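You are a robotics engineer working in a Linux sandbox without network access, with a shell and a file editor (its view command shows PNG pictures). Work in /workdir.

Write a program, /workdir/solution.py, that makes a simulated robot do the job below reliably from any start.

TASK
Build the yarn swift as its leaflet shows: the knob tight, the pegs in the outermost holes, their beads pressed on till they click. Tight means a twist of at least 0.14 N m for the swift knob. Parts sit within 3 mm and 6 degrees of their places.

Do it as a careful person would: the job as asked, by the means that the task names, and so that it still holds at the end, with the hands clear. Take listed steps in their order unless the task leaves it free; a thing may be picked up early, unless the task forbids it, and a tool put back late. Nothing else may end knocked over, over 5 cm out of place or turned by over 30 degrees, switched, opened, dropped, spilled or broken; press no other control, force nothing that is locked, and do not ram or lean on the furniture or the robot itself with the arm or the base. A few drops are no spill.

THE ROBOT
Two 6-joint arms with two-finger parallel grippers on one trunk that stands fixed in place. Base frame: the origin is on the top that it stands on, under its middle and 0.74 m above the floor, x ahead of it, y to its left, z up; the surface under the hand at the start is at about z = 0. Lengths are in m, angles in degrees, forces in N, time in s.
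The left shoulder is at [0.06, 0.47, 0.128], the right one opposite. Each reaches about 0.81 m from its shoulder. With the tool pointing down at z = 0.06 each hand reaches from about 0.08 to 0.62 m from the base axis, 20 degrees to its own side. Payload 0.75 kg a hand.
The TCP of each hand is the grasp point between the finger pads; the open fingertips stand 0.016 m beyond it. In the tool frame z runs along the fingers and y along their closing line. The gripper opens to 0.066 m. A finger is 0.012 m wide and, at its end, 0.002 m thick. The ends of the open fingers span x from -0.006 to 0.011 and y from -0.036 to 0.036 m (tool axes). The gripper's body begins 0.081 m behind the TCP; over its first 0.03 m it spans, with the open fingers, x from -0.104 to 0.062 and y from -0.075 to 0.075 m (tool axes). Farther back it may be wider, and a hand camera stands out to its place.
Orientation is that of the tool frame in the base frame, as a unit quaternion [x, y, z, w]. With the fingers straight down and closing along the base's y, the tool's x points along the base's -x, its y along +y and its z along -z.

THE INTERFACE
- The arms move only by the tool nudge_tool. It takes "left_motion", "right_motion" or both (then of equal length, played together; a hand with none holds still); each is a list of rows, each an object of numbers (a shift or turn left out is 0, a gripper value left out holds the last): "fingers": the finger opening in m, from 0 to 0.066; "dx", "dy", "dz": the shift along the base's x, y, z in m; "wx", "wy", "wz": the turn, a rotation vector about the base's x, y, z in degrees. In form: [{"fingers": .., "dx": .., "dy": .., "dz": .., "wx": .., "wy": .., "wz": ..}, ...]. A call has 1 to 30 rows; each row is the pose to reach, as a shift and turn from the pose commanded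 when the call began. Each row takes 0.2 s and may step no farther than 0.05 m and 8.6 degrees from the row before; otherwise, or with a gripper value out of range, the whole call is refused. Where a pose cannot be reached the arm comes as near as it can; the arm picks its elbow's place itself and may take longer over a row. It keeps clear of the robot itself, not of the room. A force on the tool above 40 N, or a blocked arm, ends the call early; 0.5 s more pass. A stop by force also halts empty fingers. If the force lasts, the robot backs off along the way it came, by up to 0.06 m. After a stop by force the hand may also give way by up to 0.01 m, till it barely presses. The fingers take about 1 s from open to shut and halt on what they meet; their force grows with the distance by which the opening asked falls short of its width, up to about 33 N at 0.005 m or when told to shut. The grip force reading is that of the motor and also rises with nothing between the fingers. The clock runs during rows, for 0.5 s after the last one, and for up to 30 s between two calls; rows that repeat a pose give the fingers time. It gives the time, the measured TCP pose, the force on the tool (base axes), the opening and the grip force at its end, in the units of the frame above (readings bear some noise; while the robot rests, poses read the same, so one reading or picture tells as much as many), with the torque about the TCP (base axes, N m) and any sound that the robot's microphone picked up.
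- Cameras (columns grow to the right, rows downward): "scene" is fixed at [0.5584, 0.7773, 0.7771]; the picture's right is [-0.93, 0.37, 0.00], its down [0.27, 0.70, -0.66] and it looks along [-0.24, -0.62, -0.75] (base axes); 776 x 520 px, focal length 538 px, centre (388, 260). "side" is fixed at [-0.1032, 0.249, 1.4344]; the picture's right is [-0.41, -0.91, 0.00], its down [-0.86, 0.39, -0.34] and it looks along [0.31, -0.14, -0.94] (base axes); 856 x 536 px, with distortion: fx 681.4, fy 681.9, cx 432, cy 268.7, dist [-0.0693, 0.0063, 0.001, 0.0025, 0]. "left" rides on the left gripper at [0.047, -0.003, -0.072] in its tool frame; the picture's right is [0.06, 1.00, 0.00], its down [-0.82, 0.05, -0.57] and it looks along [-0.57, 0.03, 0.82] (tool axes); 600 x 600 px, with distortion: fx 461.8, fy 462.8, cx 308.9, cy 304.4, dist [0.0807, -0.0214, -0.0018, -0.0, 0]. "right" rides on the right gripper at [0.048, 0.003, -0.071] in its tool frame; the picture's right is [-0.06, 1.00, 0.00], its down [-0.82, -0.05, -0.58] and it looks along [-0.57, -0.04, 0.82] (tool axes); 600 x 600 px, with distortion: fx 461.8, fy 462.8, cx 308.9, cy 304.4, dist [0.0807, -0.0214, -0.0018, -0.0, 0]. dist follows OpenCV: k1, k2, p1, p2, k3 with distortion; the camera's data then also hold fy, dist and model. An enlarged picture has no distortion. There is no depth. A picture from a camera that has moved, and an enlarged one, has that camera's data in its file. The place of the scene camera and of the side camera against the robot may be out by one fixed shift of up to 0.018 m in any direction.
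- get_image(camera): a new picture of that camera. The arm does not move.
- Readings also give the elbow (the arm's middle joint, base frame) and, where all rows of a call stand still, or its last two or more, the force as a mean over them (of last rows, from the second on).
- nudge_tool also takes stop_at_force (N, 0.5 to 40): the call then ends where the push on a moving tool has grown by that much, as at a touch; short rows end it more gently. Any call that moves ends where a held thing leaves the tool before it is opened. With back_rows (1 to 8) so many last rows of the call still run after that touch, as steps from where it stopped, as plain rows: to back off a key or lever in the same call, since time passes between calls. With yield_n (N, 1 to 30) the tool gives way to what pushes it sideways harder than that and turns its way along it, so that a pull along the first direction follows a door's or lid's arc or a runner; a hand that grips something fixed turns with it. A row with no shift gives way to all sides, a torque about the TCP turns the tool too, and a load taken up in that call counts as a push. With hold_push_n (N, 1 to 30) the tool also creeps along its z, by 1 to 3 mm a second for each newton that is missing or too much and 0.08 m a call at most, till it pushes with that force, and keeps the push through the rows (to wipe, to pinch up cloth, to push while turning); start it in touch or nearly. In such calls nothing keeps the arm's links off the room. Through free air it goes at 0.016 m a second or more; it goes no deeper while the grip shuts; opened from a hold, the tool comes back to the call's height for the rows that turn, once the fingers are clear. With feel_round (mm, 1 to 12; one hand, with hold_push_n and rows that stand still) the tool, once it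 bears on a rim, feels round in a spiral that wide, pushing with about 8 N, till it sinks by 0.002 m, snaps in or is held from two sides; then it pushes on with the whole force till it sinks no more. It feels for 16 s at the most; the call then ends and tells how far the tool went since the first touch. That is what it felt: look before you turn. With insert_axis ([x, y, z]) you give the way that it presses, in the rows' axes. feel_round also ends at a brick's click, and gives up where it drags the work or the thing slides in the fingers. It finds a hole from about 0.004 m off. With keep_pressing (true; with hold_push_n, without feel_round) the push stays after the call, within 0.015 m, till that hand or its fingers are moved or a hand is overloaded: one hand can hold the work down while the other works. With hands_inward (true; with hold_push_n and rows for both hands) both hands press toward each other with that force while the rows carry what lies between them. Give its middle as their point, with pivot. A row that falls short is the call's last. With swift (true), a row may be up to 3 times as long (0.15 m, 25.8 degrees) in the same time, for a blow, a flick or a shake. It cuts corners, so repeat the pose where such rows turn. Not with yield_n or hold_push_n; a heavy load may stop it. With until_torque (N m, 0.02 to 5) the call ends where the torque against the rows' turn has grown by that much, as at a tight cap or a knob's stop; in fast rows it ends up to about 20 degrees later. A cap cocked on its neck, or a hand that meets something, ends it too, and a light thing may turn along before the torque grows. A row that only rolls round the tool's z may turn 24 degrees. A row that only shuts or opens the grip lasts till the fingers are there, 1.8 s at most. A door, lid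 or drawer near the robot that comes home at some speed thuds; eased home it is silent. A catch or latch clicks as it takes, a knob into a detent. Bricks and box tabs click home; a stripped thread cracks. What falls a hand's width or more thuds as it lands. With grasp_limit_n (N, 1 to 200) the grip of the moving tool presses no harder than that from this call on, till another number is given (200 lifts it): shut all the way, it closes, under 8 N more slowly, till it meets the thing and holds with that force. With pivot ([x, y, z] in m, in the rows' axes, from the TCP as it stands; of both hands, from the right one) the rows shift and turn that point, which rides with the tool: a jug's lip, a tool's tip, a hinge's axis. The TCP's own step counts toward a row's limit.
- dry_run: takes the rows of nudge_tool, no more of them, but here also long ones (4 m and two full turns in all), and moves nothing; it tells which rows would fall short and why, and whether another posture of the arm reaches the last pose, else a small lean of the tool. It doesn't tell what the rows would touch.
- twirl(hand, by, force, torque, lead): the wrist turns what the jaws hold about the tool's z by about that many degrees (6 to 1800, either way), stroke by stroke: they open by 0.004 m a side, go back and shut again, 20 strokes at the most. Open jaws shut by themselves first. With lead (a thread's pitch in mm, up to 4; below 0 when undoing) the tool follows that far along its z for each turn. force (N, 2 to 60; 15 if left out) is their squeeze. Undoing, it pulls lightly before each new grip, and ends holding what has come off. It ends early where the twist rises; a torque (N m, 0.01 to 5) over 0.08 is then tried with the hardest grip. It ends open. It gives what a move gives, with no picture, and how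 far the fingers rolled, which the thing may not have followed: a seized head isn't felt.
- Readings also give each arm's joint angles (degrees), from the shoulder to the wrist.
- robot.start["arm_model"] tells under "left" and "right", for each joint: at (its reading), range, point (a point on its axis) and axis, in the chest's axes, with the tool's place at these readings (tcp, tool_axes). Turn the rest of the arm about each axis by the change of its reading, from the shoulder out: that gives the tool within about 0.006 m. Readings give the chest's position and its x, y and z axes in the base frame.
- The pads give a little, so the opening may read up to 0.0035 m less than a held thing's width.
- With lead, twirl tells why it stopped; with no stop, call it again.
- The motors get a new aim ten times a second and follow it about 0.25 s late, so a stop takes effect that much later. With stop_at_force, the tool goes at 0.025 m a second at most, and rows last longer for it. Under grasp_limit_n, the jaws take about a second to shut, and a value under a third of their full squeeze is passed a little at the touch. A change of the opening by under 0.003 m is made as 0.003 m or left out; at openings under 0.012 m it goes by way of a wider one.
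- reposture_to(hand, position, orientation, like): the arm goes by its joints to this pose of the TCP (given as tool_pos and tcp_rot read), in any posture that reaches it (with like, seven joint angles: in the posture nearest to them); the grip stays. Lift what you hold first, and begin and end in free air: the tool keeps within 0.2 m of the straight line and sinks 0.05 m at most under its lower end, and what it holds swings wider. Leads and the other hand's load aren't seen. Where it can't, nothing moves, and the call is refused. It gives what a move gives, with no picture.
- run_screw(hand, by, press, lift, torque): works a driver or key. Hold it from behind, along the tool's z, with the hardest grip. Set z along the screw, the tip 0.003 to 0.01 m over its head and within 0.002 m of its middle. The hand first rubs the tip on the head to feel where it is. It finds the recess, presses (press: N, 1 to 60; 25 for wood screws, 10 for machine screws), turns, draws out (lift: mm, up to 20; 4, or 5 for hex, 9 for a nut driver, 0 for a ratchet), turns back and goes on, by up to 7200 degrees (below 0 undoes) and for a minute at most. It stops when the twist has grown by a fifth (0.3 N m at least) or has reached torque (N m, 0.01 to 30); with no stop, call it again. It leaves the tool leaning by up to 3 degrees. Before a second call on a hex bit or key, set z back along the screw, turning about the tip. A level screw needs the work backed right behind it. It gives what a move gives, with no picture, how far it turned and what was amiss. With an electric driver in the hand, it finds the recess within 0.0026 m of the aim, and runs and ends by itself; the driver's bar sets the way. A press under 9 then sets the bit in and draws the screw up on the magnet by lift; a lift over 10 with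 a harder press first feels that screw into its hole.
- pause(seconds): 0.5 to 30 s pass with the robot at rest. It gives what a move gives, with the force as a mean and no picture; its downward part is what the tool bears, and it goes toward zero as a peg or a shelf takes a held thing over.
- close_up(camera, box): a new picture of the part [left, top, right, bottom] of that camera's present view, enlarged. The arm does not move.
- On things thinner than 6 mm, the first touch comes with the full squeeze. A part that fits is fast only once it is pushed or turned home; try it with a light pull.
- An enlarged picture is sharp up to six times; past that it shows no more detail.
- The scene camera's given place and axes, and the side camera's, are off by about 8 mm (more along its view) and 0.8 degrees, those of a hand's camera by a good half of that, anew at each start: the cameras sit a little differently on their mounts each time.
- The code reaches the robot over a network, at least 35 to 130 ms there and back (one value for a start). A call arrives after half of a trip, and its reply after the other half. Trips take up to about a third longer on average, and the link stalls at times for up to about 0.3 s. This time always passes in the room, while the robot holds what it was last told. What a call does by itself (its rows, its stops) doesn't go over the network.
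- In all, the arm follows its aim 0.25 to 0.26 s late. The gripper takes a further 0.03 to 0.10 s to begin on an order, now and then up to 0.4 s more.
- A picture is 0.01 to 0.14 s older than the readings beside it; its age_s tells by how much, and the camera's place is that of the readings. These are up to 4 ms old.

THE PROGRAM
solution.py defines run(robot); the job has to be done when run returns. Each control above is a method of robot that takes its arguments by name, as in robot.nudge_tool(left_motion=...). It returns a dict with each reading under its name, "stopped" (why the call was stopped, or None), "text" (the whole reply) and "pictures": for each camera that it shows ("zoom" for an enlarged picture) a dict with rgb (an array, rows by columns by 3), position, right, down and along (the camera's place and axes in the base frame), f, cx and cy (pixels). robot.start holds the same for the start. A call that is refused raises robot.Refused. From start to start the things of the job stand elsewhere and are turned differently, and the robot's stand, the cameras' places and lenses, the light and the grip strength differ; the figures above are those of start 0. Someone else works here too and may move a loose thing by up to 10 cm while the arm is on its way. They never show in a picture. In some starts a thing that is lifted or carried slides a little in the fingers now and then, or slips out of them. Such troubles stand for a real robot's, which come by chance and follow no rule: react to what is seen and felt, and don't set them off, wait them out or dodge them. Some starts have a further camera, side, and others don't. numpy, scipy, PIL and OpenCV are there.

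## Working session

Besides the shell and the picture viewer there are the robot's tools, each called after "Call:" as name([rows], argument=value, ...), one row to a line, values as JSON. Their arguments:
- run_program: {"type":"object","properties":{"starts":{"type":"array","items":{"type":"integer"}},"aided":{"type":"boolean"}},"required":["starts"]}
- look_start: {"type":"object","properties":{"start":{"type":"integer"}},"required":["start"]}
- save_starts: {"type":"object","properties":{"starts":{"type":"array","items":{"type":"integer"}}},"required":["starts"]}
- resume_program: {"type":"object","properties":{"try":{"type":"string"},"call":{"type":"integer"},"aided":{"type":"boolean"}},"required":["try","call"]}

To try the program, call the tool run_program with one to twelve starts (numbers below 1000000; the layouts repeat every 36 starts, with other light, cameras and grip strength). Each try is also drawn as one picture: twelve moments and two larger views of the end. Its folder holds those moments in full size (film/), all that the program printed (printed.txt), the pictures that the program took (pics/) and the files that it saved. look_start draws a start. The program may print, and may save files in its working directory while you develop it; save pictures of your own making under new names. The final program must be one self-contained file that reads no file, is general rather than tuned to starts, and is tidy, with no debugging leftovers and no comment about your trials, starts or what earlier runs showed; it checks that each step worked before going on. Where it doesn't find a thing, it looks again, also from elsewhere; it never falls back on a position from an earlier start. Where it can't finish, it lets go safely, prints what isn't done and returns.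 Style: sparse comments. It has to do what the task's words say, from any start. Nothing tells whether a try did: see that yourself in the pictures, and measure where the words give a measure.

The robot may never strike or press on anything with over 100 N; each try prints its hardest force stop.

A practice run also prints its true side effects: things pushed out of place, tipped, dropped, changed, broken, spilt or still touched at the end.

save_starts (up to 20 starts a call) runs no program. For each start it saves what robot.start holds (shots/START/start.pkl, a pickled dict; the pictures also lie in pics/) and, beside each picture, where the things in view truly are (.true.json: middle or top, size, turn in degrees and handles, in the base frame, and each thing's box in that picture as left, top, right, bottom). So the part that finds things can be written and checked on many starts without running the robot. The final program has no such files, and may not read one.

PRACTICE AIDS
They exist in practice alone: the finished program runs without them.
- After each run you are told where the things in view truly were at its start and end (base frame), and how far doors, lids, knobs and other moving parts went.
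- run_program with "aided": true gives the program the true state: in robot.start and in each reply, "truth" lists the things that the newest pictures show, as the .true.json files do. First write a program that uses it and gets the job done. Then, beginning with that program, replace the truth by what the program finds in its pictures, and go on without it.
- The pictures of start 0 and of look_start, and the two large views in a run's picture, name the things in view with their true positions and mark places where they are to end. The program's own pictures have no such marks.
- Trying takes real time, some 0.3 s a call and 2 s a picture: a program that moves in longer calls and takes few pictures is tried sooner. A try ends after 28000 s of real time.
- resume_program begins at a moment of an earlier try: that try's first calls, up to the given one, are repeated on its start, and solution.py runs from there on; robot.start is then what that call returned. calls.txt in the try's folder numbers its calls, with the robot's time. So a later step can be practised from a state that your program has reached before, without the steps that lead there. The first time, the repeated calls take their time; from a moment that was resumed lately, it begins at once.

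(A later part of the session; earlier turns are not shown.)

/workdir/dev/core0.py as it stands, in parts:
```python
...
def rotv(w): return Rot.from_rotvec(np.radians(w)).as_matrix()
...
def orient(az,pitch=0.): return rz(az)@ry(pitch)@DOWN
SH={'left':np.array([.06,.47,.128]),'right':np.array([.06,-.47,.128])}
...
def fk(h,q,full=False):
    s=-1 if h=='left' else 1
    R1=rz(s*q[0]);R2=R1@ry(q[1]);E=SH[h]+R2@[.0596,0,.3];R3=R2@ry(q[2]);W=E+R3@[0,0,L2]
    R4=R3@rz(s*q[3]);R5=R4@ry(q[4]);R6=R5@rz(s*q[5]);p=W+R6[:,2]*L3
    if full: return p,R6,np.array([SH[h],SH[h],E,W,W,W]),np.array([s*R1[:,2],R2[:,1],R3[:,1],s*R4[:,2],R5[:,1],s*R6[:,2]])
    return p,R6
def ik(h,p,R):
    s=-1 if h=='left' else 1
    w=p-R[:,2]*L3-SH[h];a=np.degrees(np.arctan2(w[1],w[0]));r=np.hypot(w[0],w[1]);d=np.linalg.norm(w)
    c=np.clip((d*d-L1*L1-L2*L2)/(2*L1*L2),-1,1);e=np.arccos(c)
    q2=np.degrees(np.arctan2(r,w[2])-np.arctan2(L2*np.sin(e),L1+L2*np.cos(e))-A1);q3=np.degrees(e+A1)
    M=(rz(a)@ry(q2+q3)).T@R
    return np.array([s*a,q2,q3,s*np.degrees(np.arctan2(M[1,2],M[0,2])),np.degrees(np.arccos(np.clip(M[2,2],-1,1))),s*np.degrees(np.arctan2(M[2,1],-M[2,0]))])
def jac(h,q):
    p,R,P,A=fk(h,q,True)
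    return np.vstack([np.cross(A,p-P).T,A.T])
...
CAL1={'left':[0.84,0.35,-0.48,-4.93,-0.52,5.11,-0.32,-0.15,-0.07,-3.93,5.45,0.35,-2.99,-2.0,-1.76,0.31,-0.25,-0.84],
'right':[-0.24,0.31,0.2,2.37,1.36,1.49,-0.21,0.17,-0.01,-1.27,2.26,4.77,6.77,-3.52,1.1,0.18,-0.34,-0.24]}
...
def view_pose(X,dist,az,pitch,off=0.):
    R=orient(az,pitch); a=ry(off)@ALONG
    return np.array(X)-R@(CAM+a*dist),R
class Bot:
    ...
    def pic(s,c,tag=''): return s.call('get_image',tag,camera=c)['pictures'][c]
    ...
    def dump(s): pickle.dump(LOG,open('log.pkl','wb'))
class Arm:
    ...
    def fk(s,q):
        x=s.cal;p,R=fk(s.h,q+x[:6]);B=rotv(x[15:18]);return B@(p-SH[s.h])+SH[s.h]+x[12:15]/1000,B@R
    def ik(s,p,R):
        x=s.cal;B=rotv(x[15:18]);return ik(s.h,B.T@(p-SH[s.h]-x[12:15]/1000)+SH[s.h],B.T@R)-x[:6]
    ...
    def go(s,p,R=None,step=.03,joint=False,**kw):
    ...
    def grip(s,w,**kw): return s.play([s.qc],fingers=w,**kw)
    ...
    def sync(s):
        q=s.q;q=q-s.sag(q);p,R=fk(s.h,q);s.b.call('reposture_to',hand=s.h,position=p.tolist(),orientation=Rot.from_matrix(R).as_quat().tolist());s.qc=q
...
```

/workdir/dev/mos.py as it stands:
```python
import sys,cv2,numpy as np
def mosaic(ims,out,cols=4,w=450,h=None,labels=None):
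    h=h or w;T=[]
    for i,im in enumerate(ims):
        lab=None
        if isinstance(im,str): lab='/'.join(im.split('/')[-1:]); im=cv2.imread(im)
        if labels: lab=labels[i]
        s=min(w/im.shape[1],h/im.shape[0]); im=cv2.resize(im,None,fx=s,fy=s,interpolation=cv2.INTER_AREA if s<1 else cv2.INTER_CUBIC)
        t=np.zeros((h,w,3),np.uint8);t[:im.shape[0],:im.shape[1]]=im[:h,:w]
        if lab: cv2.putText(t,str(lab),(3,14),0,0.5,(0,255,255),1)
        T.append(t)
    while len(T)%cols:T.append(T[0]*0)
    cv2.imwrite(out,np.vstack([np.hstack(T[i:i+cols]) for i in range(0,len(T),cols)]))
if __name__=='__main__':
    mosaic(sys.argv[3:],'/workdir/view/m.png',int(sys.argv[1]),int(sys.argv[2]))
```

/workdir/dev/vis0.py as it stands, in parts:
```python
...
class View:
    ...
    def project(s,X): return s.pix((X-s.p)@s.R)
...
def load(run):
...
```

View /workdir/view/lay.png

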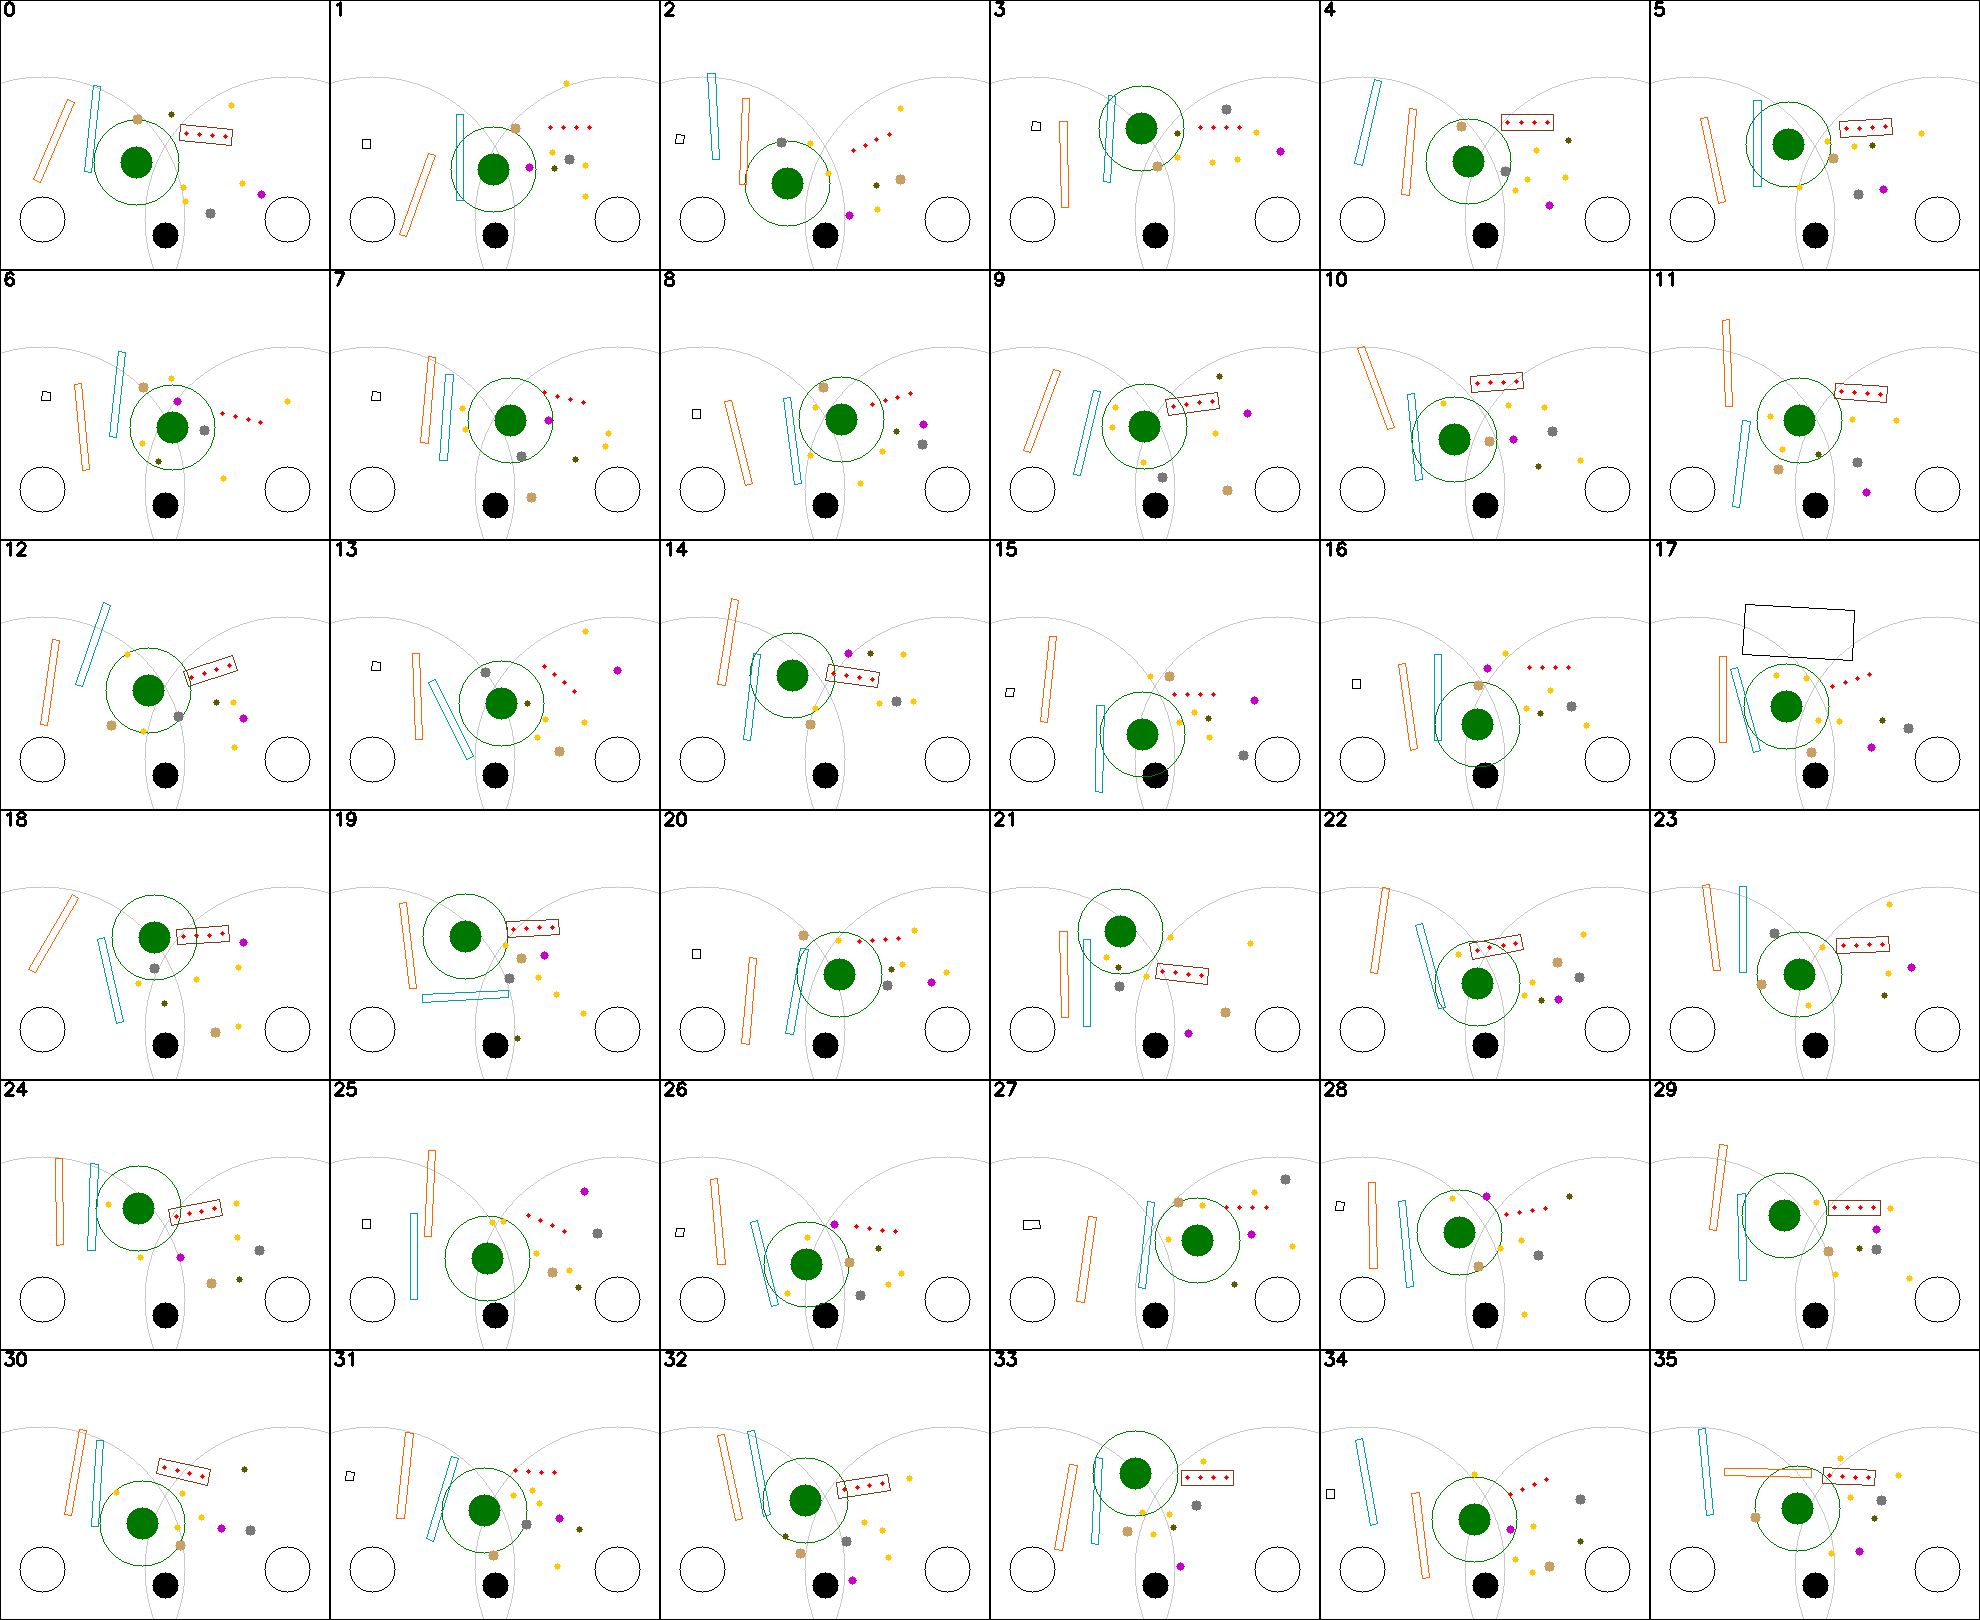

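```bash
cd /workdir; python3 - <<'E'
import pickle,numpy as np
for s in (0,1,2,3):
    d=pickle.load(open(f'shots/{s}/start.pkl','rb'))
    if s==0:
        for j in d['arm_model']['right']['joints'] if 'joints' in d['arm_model']['right'] else d['arm_model']['right'].items(): print(j)
        print(d.keys())
    print(d['left_tool_pos'],d['right_tool_pos'],d['chest position'],d['arm_model']['left']['joints'][0]['point'] if 'joints' in d['arm_model']['left'] else '')
E
python3 dev/mos.py 4 500 shots/{15,16,22,26,3,21,33,19}/pics/000_scene.png
```

```text
('at', [49.88, 5.1, 0.0, 76.2, 0.08, 99.86, 49.56])
('range', [[-175.0, 175.0], [-104.0, 70.0], [0.0, 0.0], [2.0, 178.0], [-175.0, 175.0], [-105.0, 126.0], [-175.0, 175.0]])
('point', [[0.06, -0.47, -0.048], [0.06, -0.47, 0.0], [0.06, -0.47, 0.0], [0.1154, -0.4042, 0.2935], [0.2428, -0.2531, 0.3238], [0.3065, -0.1775, 0.3389], [0.3051, -0.179, 0.2342]])
('axis', [[0.0, 0.0, 1.0], [-0.7646, 0.6445, 0.0], [0.0, 0.0, 0.0], [-0.7646, 0.6445, 0.0], [0.637, 0.7559, 0.1512], [-0.7648, 0.6443, 0.0013], [-0.0141, -0.0147, -0.9998]])
('slides', [False, False, False, False, False, False, False])
('tcp', [0.3038, -0.1804, 0.1392])
('tool_axes', [[-0.9999, -0.0048, 0.0134], [-0.005, 0.9999, -0.0146], [-0.0133, -0.0147, -0.9998]])
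dict_keys(['stopped', 'text', 'clock', 'left_tool_pos', 'left_tcp_rot', 'left_wrist_force', 'left_wrist_torque', 'left_finger_gap', 'left_gripper_force', 'left_joint angles', 'left_elbow', 'right_tool_pos', 'right_tcp_rot', 'right_wrist_force', 'right_wrist_torque', 'right_finger_gap', 'right_gripper_force', 'right_joint angles', 'right_elbow', 'chest position', 'chest axes', 'pictures', 'arm_model'])
[0.2813, 0.0632, 0.2654] [0.3038, -0.1805, 0.2673] [-0.0, -0.0, 0.128] 
[0.3002, 0.4692, 0.3238] [0.282, -0.3098, 0.3394] [-0.0, 0.0002, 0.1282] 
[0.3963, 0.4693, 0.2938] [0.3222, -0.2667, 0.2998] [0.0001, 0.0, 0.1281] 
[0.3954, 0.4697, 0.2598] [0.3758, -0.4095, 0.2672] [-0.0001, -0.0002, 0.128] 
```

View /workdir/view/m.png

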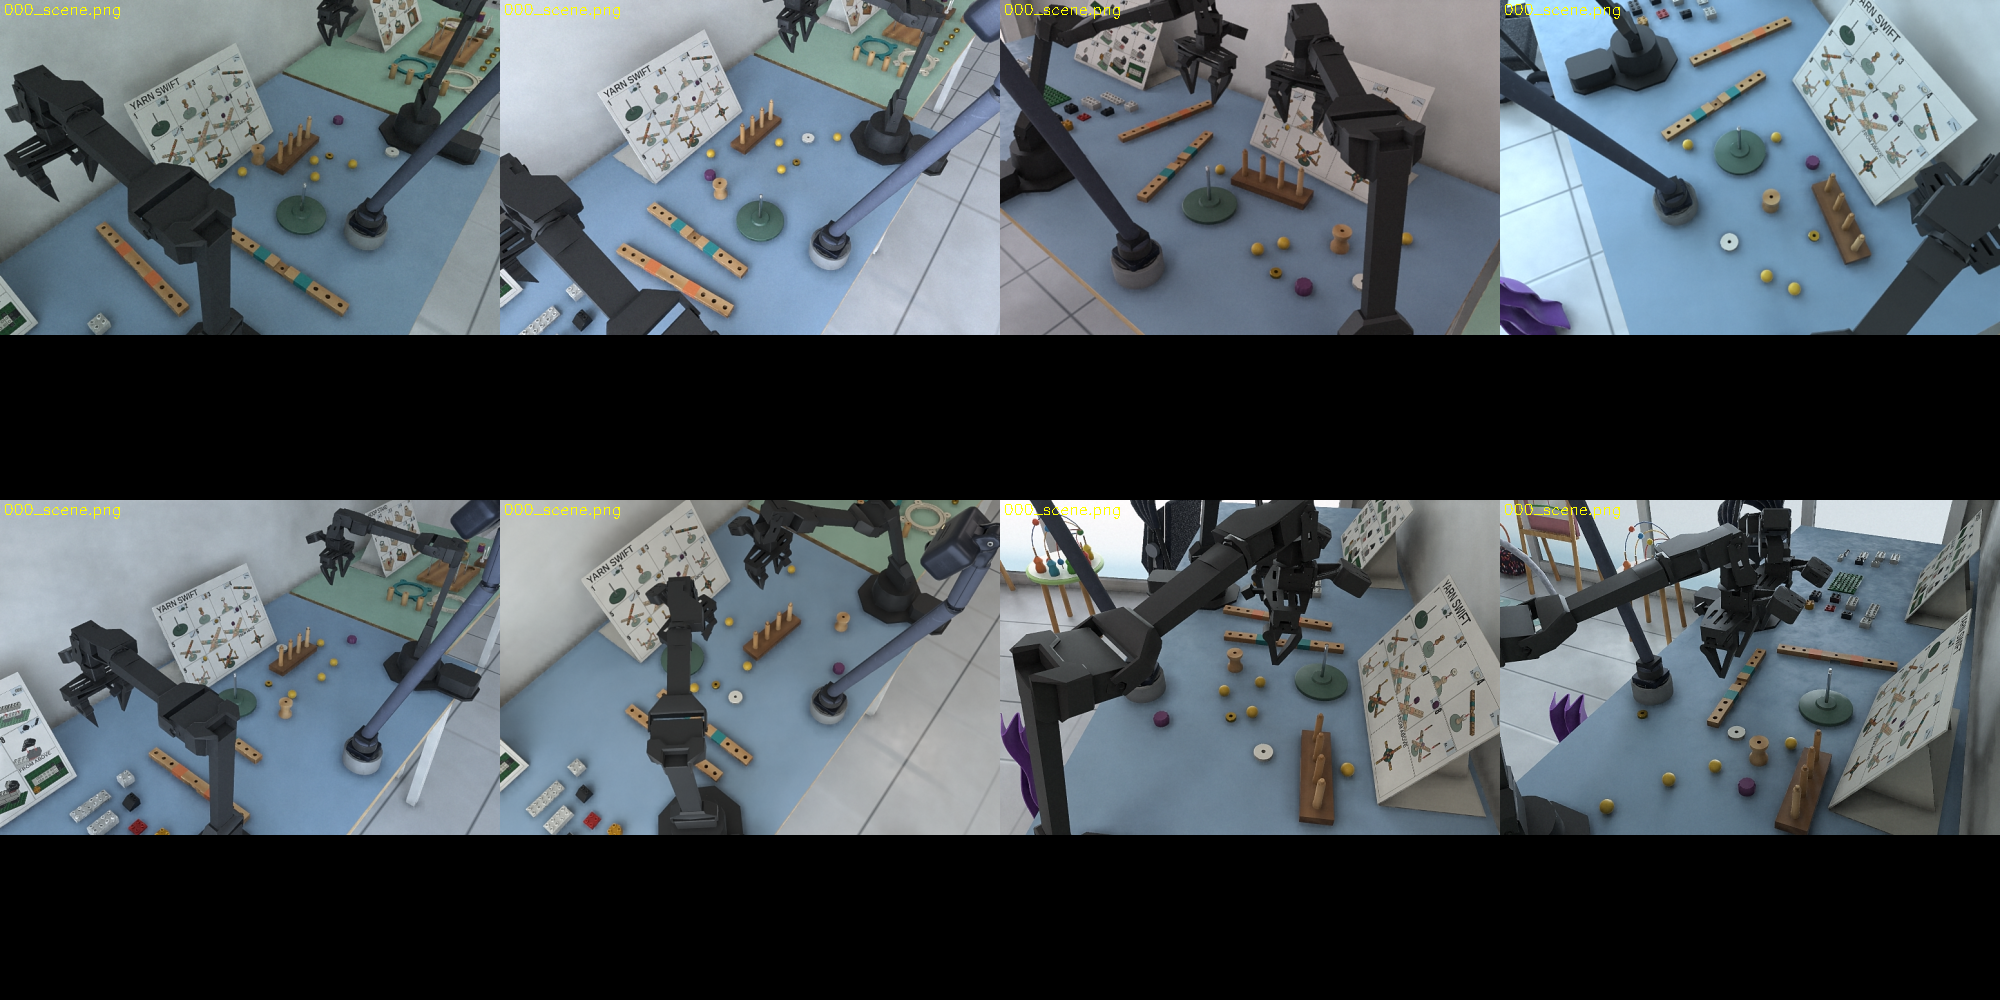

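```bash
cd /workdir; cat > dev/e15.py <<'E'
def run(robot):
    b=Bot(robot);L,R=b.L,b.R
    try:
        R.sync();L.sync()
        X=np.array([.22,-.06,.14])
        p,Rl=view_pose(X+[0,0,.075],.36,-70,-55-0,off=18);print(p,L.ik(p,Rl))
        L.go(p,Rl,joint=True)
        for az,g in((20,.066),(110,.066),(110,0),(200,.03),(-70,.03)):
            R.go(X,orient(az),joint=True,fingers=g);R.grip(g);b.pic('left','g');b.pic('right','g')
        R.go([.15,-.3,.25],orient(60),joint=True)
        for az,T in((-95,[0,0,.08]),):
            p,Rl=view_pose(T,.4,az,-30,off=15);L.go(p,Rl,joint=True);b.pic('left','pole')
        R.go([.1,-.25,.2],orient(95,20),joint=True);b.pic('right','pole')
    finally: b.dump()
E
cat dev/core0.py dev/e15.py > solution.py; python3 - <<'E'
exec(open('/workdir/dev/core0.py').read())
X=np.array([.22,-.06,.14])
for pit in(-55,-35,0,20,35):
    p,Rl=view_pose(X+[0,0,.075],.36,-70,pit,off=18);print(pit,p,ik('left',p,Rl),Rl@ALONG)
E
```

```text
-55 [0.1324 0.1808 0.3237] [ 83.1021 -42.6708 123.2027 -14.9178  46.1632  18.0585] [ 0.3421 -0.9398  0.0004]
-35 [0.1504 0.1313 0.4048] [ 77.5097 -17.0043  80.0125  -4.3388  82.2454   6.7497] [ 0.3215 -0.8833 -0.3417]
0 [ 0.2002 -0.0056  0.4873] [ 73.5754  30.3319  11.2365  -0.     138.4316   3.5754] [ 0.1963 -0.5394 -0.819 ]
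20 [ 0.2332 -0.0964  0.4907] [ 72.6831  38.9593  11.2365   1.8224 149.7714   4.0962] [ 0.0887 -0.2436 -0.9659]
35 [ 0.2572 -0.1622  0.4712] [ 72.2815  45.6331  11.2365   3.5055 158.0719   5.1217] [ 0.0001 -0.0004 -1.0001]
```

```bash
cd /workdir; sed -i 's/-70,-55-0,off=18/-70,-55,off=-5/; s/-30,off=15/-30,off=0/; s/orient(95,20)/orient(105,-20)/' dev/e15.py; cat dev/core0.py dev/e15.py > solution.py
```

```text
(no output)
```

Call:
run_program(starts=[1], aided=true)

```text
start 1: the program ran to its end; ended at 53 s after 31 calls; force stops 0; side effects: none; picture: runs/023_start1/film.png
truly, at the start (base frame, m): swift foot middle [0.252, 0.006, 0.059], turned 89.0 degrees; turned column middle [0.406, -0.078, 0.025], turned -20.0 degrees; bearing ring middle [0.288, -0.284, 0.005], turned 8.0 degrees; brass collar middle [0.253, -0.229, 0.005], turned 179.0 degrees; teal swift arm middle [0.296, 0.134, 0.008], turned 180.0 degrees; orange swift arm middle [0.153, 0.296, 0.008], turned -20.0 degrees; swift peg middle [0.412, -0.211, 0.054], turned -90.0 degrees; swift peg middle [0.412, -0.261, 0.054], turned -90.0 degrees; swift peg middle [0.412, -0.311, 0.054], turned -90.0 degrees; swift peg middle [0.412, -0.361, 0.054], turned -90.0 degrees; swift knob middle [0.257, -0.133, 0.01], turned -53.0 degrees; peg bead middle [0.267, -0.345, 0.012], turned -6.0 degrees; peg bead middle [0.58, -0.272, 0.012], turned -42.0 degrees; peg bead middle [0.148, -0.345, 0.012], turned 131.0 degrees; peg bead middle [0.314, -0.221, 0.012], turned -97.0 degrees; black two-by-two sloped brick middle [0.348, 0.491, 0.012], turned 89.0 degrees
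truly, at the end (base frame, m): swift foot middle [0.252, 0.006, 0.059], turned 89.0 degrees; turned column middle [0.406, -0.078, 0.025], turned -20.0 degrees; bearing ring middle [0.288, -0.284, 0.005], turned 8.0 degrees; brass collar middle [0.253, -0.229, 0.005], turned 179.0 degrees; teal swift arm middle [0.296, 0.134, 0.008], turned 180.0 degrees; orange swift arm middle [0.153, 0.296, 0.008], turned -20.0 degrees; swift peg middle [0.412, -0.211, 0.054], turned -90.0 degrees; swift peg middle [0.412, -0.261, 0.054], turned -90.0 degrees; swift peg middle [0.412, -0.311, 0.054], turned -90.0 degrees; swift peg middle [0.412, -0.361, 0.054], turned -90.0 degrees; swift knob middle [0.257, -0.133, 0.01], turned -53.0 degrees; peg bead middle [0.267, -0.345, 0.012], turned -6.0 degrees; peg bead middle [0.58, -0.272, 0.012], turned -42.0 degrees; peg bead middle [0.148, -0.345, 0.012], turned 131.0 degrees; peg bead middle [0.314, -0.221, 0.012], turned -97.0 degrees; yellow round brick middle [0.216, 0.503, 0.012], turned -86.0 degrees
[0.1268 0.196  0.1811] [ 81.233  -45.2785 151.7641 -24.3031  22.1703  30.1017]
```

```bash
cd /workdir; cat > dev/g2.py <<'E'
import sys;sys.path.insert(0,'/workdir/dev')
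from vis0 import *
import core0 as C
from mos import mosaic
LOG,V=load('runs/023_start1')
def tool(h,last):
    q=C.ik(h,np.array(last[h+'_tool_pos']),Rot.from_quat(last[h+'_tcp_rot']).as_matrix());x=np.array(C.CAL1[h]);p,R=C.fk(h,q+x[:6]);B=C.rotv(x[15:18])
    return B@(p-C.SH[h])+C.SH[h]+x[12:15]/1000,B@R,np.array(last[h+'_tool_pos']),Rot.from_quat(last[h+'_tcp_rot']).as_matrix()
def fix(v):
    p,R,p0,R0=tool(v.cam,v.last);x=np.array(C.CAL1[v.cam]);v.p=p+R@(R0.T@(v.p0-p0)+x[9:12]/1000);v.R=R@C.rotv(x[6:9])@R0.T@v.R0
ims=[]
for v in V:
    fix(v)
    im=(255*(v.rgb[:,:,::-1]/255.)**.5).astype(np.uint8)
    if v.cam=='left' and v.tag=='g':
        p,R=tool('right',v.last)[:2];ax=np.argmin(abs(R.T@v.R[:,2])[:2]);u0=v.project(p);n=np.eye(3)[ax]
        g=np.mgrid[-240:60:.5,-150:150:.5]/1000
        U=v.project(p+g[0][...,None]*R[:,2]+g[1][...,None]*R[:,ax]).astype(np.float32);o=cv2.remap(im,U[...,0],U[...,1],cv2.INTER_CUBIC)
        for k in range(0,600,40): 
            cv2.line(o,(0,k),(599,k),(0,255,255),1) if k==480 else cv2.line(o,(0,k),(15,k),(0,255,255),1)
            cv2.putText(o,str(k//2-240),(16,k+4),0,.35,(0,0,255));cv2.putText(o,str((k+20)//2-150),(k+10,590),0,.35,(0,0,255));cv2.line(o,(k+20,0),(k+20,599),(0,255,255),1) if k==280 else 0
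        o[::40,20::40]=(0,0,255);o[1::40,20::40]=(0,0,255);o[::40,21::40]=(0,0,255)
        cv2.putText(o,'xy'[ax],(300,20),0,.7,(0,0,255));ims.append(o)
    elif v.tag=='pole':
        for z in(0,.05,.1,.15,.2):
            for a in np.arange(0,6.28,.2): cv2.circle(im,tuple(v.project(np.array([.05*np.cos(a),.05*np.sin(a),z])).astype(int).tolist()),1,(0,0,255),-1)
        ims.append(im)
mosaic(ims,'view/m.png',3,600)
E
python3 dev/g2.py
```

```text
(no output)
```

View /workdir/view/m.png

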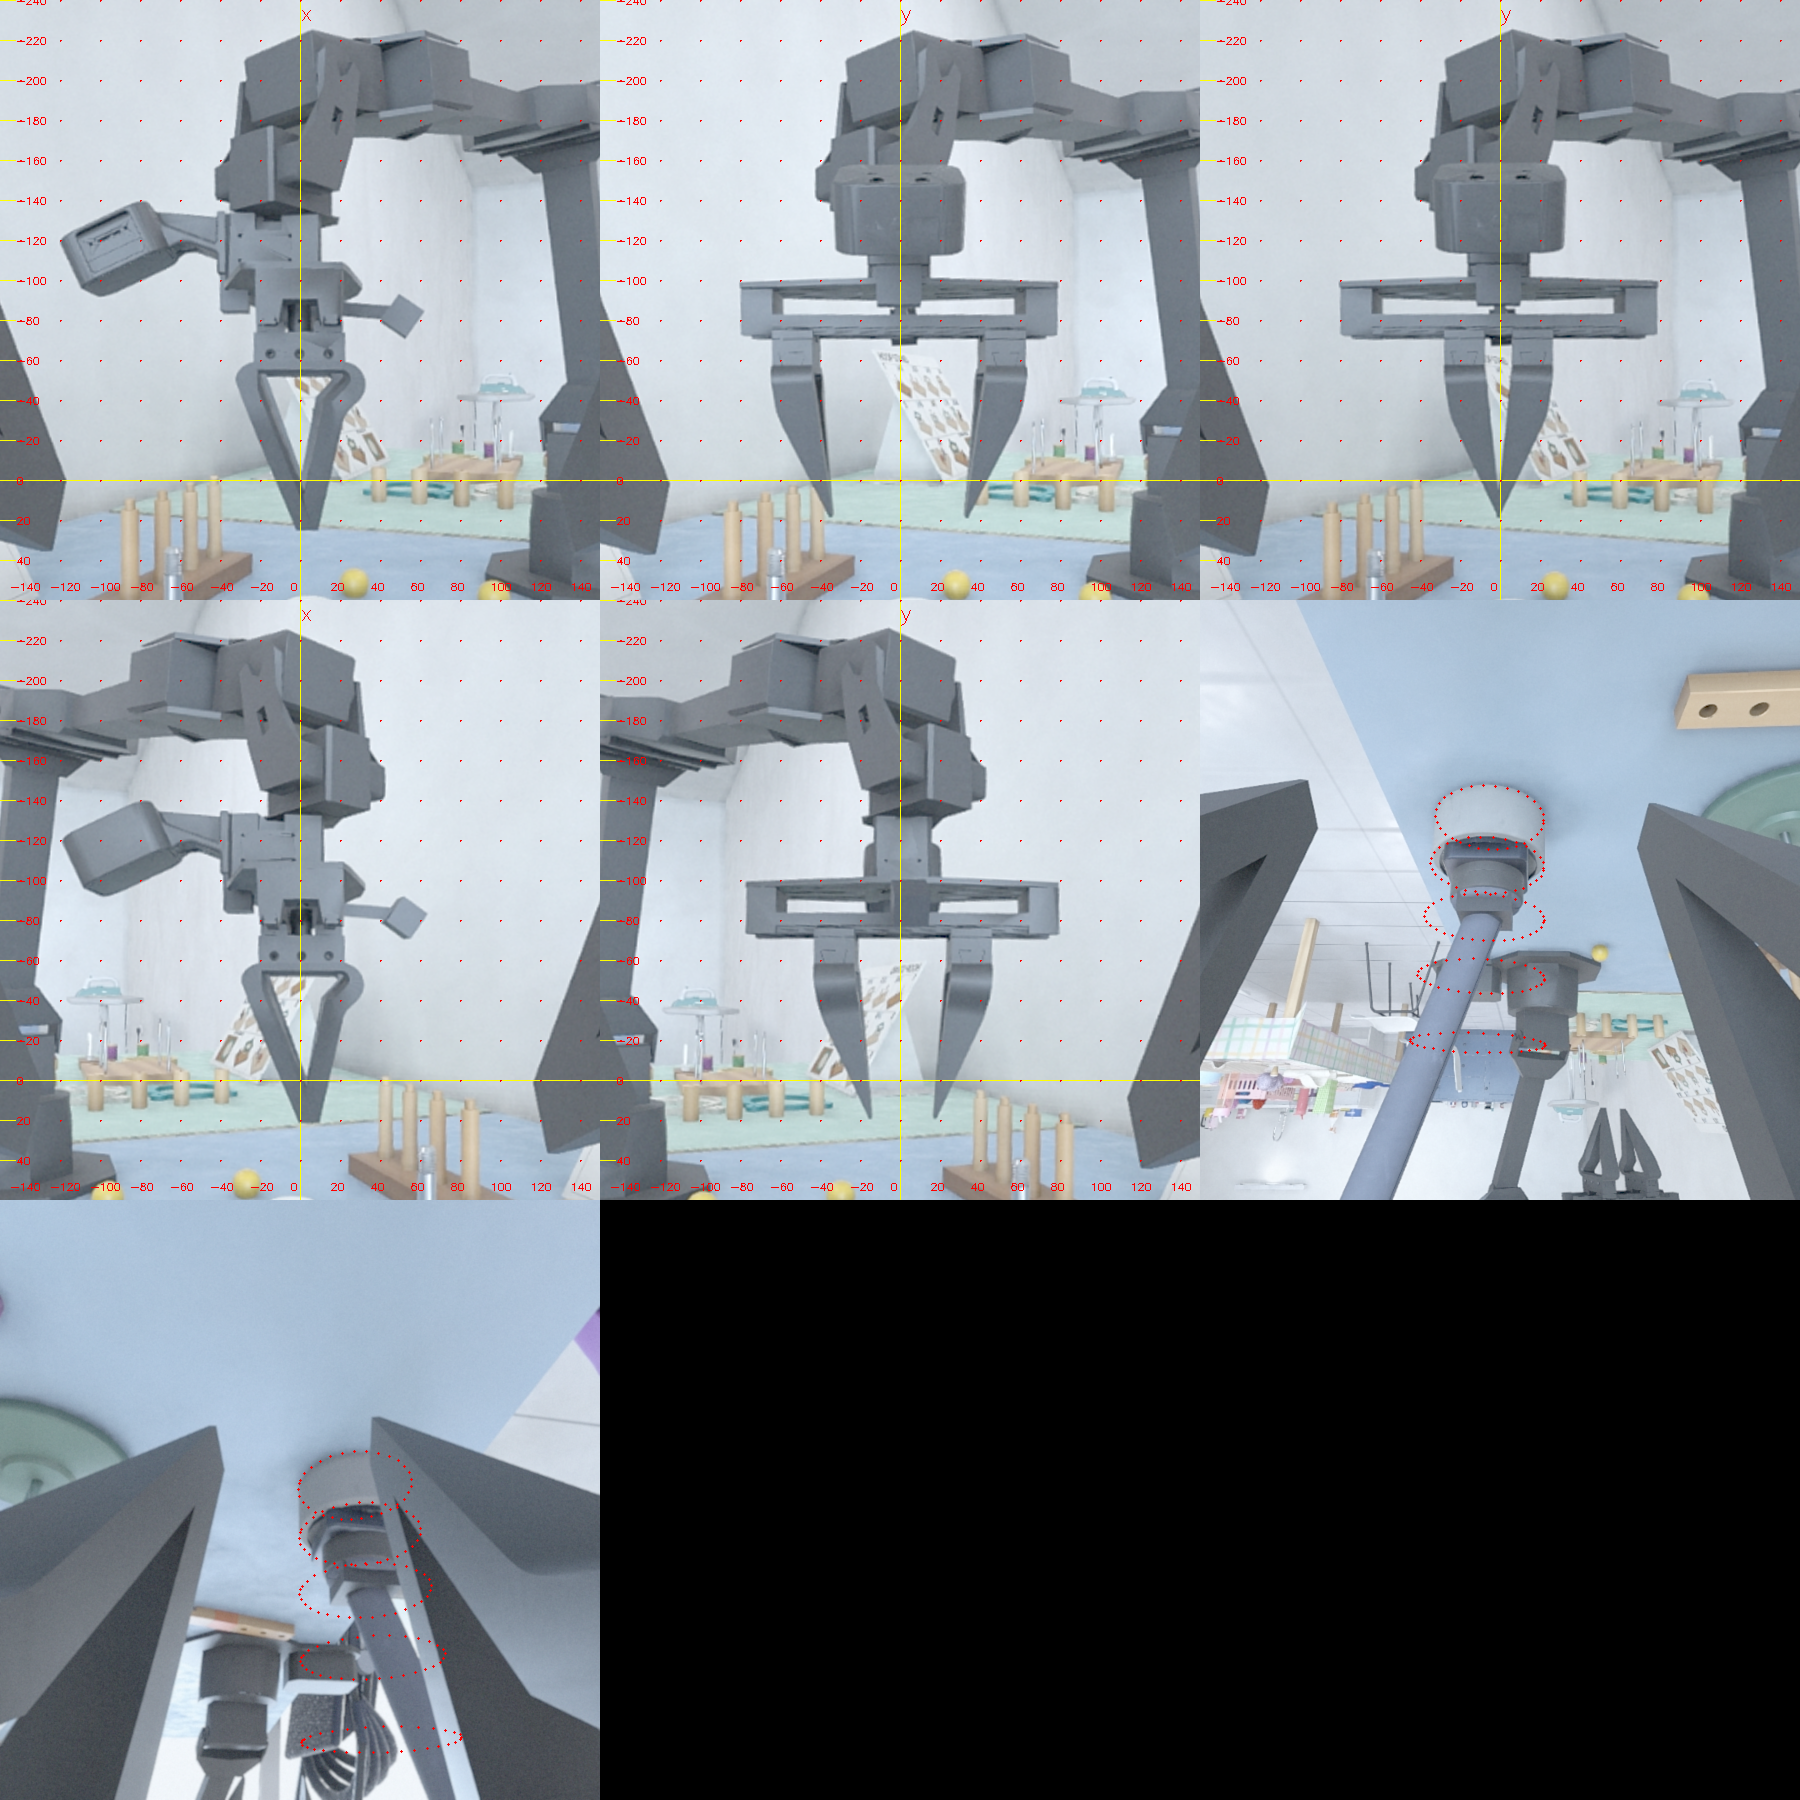

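```bash
cd /workdir
cat runs/023_start1/pics/*_right.json | head -c 900; echo; ls runs/*/pics/*zoom*.json | head -3; python3 - <<'E'
import pickle,glob,numpy as np,sys
sys.path.insert(0,'/workdir/dev')
from core0 import *
for r in sorted(glob.glob('/workdir/runs/*/log.pkl')):
    L=pickle.load(open(r,'rb'))
    z=[(k,d) for n,k,d,t in L if n=='close_up']
    if z: print(r,z[0][0],z[0][1]['pictures'],z[0][1]['last']['right_tool_pos']);break
L=pickle.load(open('/workdir/runs/023_start1/log.pkl','rb'))
print([d['pictures'] for n,k,d,t in L if n=='get_image'][1])
A=[];B=[];Q=[]
for r in('018','020','021','022','019','013'):
    try:L=pickle.load(open('/workdir/runs/%s_start1/log.pkl'%r,'rb'))
    except: continue
    for n,k,d,t in L[1:]:
        if n=='nudge_tool' and 'right_motion' in k and not d['stopped'] and 'qc' in d:
            q=ik('right',np.array(d['right_tool_pos']),Rot.from_quat(d['right_tcp_rot']).as_matrix())
            A.append(np.radians(q-d['qc']['right']));B.append(jac('right',q).T@np.r_[d['right_wrist_force'],d['right_wrist_torque']]);Q.append(np.hypot(*(fk('right',q,True)[2][3]-SH['right'])[:2]))
A,B,Q=map(np.array,(A,B,Q));print(len(A))
for j in range(6):
    M=np.c_[A[:,j],np.ones(len(A)),Q];ok=abs(A[:,j])<.1
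    c=np.linalg.lstsq(np.c_[B[:,j],M[:,1:]][ok],A[ok,j],rcond=None)[0];print(j,'kp',1/c[0],np.degrees(c[1:]),'res deg',np.degrees(np.std((np.c_[B[:,j],M[:,1:]]@c-A[:,j])[ok])),'torque range',np.percentile(B[:,j],[2,50,98]))
E
```

```text
{"position": [0.2347, -0.3056, 0.4113], "right": [0.0595, 0.9981, -0.0118], "down": [0.8233, -0.0425, 0.5661], "along": [0.5645, -0.0434, -0.8243], "f": 461.8, "cx": 308.9, "cy": 304.4, "fy": 462.8, "dist": [0.0807, -0.0214, -0.0018, -0.0, 0], "model": "radial", "age_s": 0.02}{"position": [0.1706, -0.071, 0.2075], "right": [-0.3302, 0.9439, -0.0012], "down": [0.7467, 0.262, 0.6115], "along": [0.5775, 0.201, -0.7912], "f": 461.8, "cx": 308.9, "cy": 304.4, "fy": 462.8, "dist": [0.0807, -0.0214, -0.0018, -0.0, 0], "model": "radial", "age_s": 0.048}{"position": [0.2314, -0.0974, 0.2105], "right": [-0.9444, -0.3258, -0.045], "down": [-0.2922, 0.7682, 0.5696], "along": [-0.1509, 0.551, -0.8207], "f": 461.8, "cx": 308.9, "cy": 304.4, "fy": 462.8, "dist": [0.0807, -0.0214, -0.0018, -0.0, 0], "model": "radial", "age_s": 0.046}{"position": [0.2312, -0.0969, 0.2113], "right": [-0.9437, -0.328, -0.0
runs/003_start1/pics/001_zoom.json
runs/003_start1/pics/002_zoom.json
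runs/003_start1/pics/003_zoom.json
/workdir/runs/004_start1/log.pkl {'camera': 'right', 'box': [195, 97, 415, 317]} {'zoom': {'position': array([ 0.2229, -0.3297,  0.1881]), 'right': array([-0.5914,  0.8063, -0.0001]), 'down': array([0.6586, 0.4832, 0.5769]), 'along': array([ 0.4652,  0.3411, -0.8168]), 'f': 1265.1, 'cx': 310.5, 'cy': 561.4, 'age_s': 0.027}} [0.2619, -0.3025, 0.1169]
{'right': {'position': array([ 0.1706, -0.071 ,  0.2075]), 'right': array([-0.3302,  0.9439, -0.0012]), 'down': array([0.7467, 0.262 , 0.6115]), 'along': array([ 0.5775,  0.201 , -0.7912]), 'f': 461.8, 'cx': 308.9, 'cy': 304.4, 'fy': 462.8, 'dist': array([ 0.0807, -0.0214, -0.0018, -0.    ,  0.    ]), 'model': 'radial', 'age_s': 0.048}}
253
0 kp 90.54761669170954 [ 0.0388 -0.1525] res deg 0.20856096671673818 torque range [-1.9851 -0.1133  0.9386]
1 kp 227.3962584462226 [-0.0863  2.1325] res deg 0.5910783738458376 torque range [-5.8667 -0.5003  2.3004]
2 kp 489.62722316691935 [ 0.8529 -0.7031] res deg 0.46177974361927804 torque range [-4.5632 -0.101   3.849 ]
3 kp 123.45431848247726 [ 0.1601 -0.5689] res deg 0.17445965821877418 torque range [-0.7917 -0.0583  0.5122]
4 kp 1385.558690358382 [-0.4575  1.1508] res deg 0.3884557653112193 torque range [-2.7597 -0.0062  3.2721]
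5 kp 20.314058954107967 [ 0.056  -0.1605] res deg 0.24991554153196271 torque range [-0.5579 -0.0458  0.1438]
```

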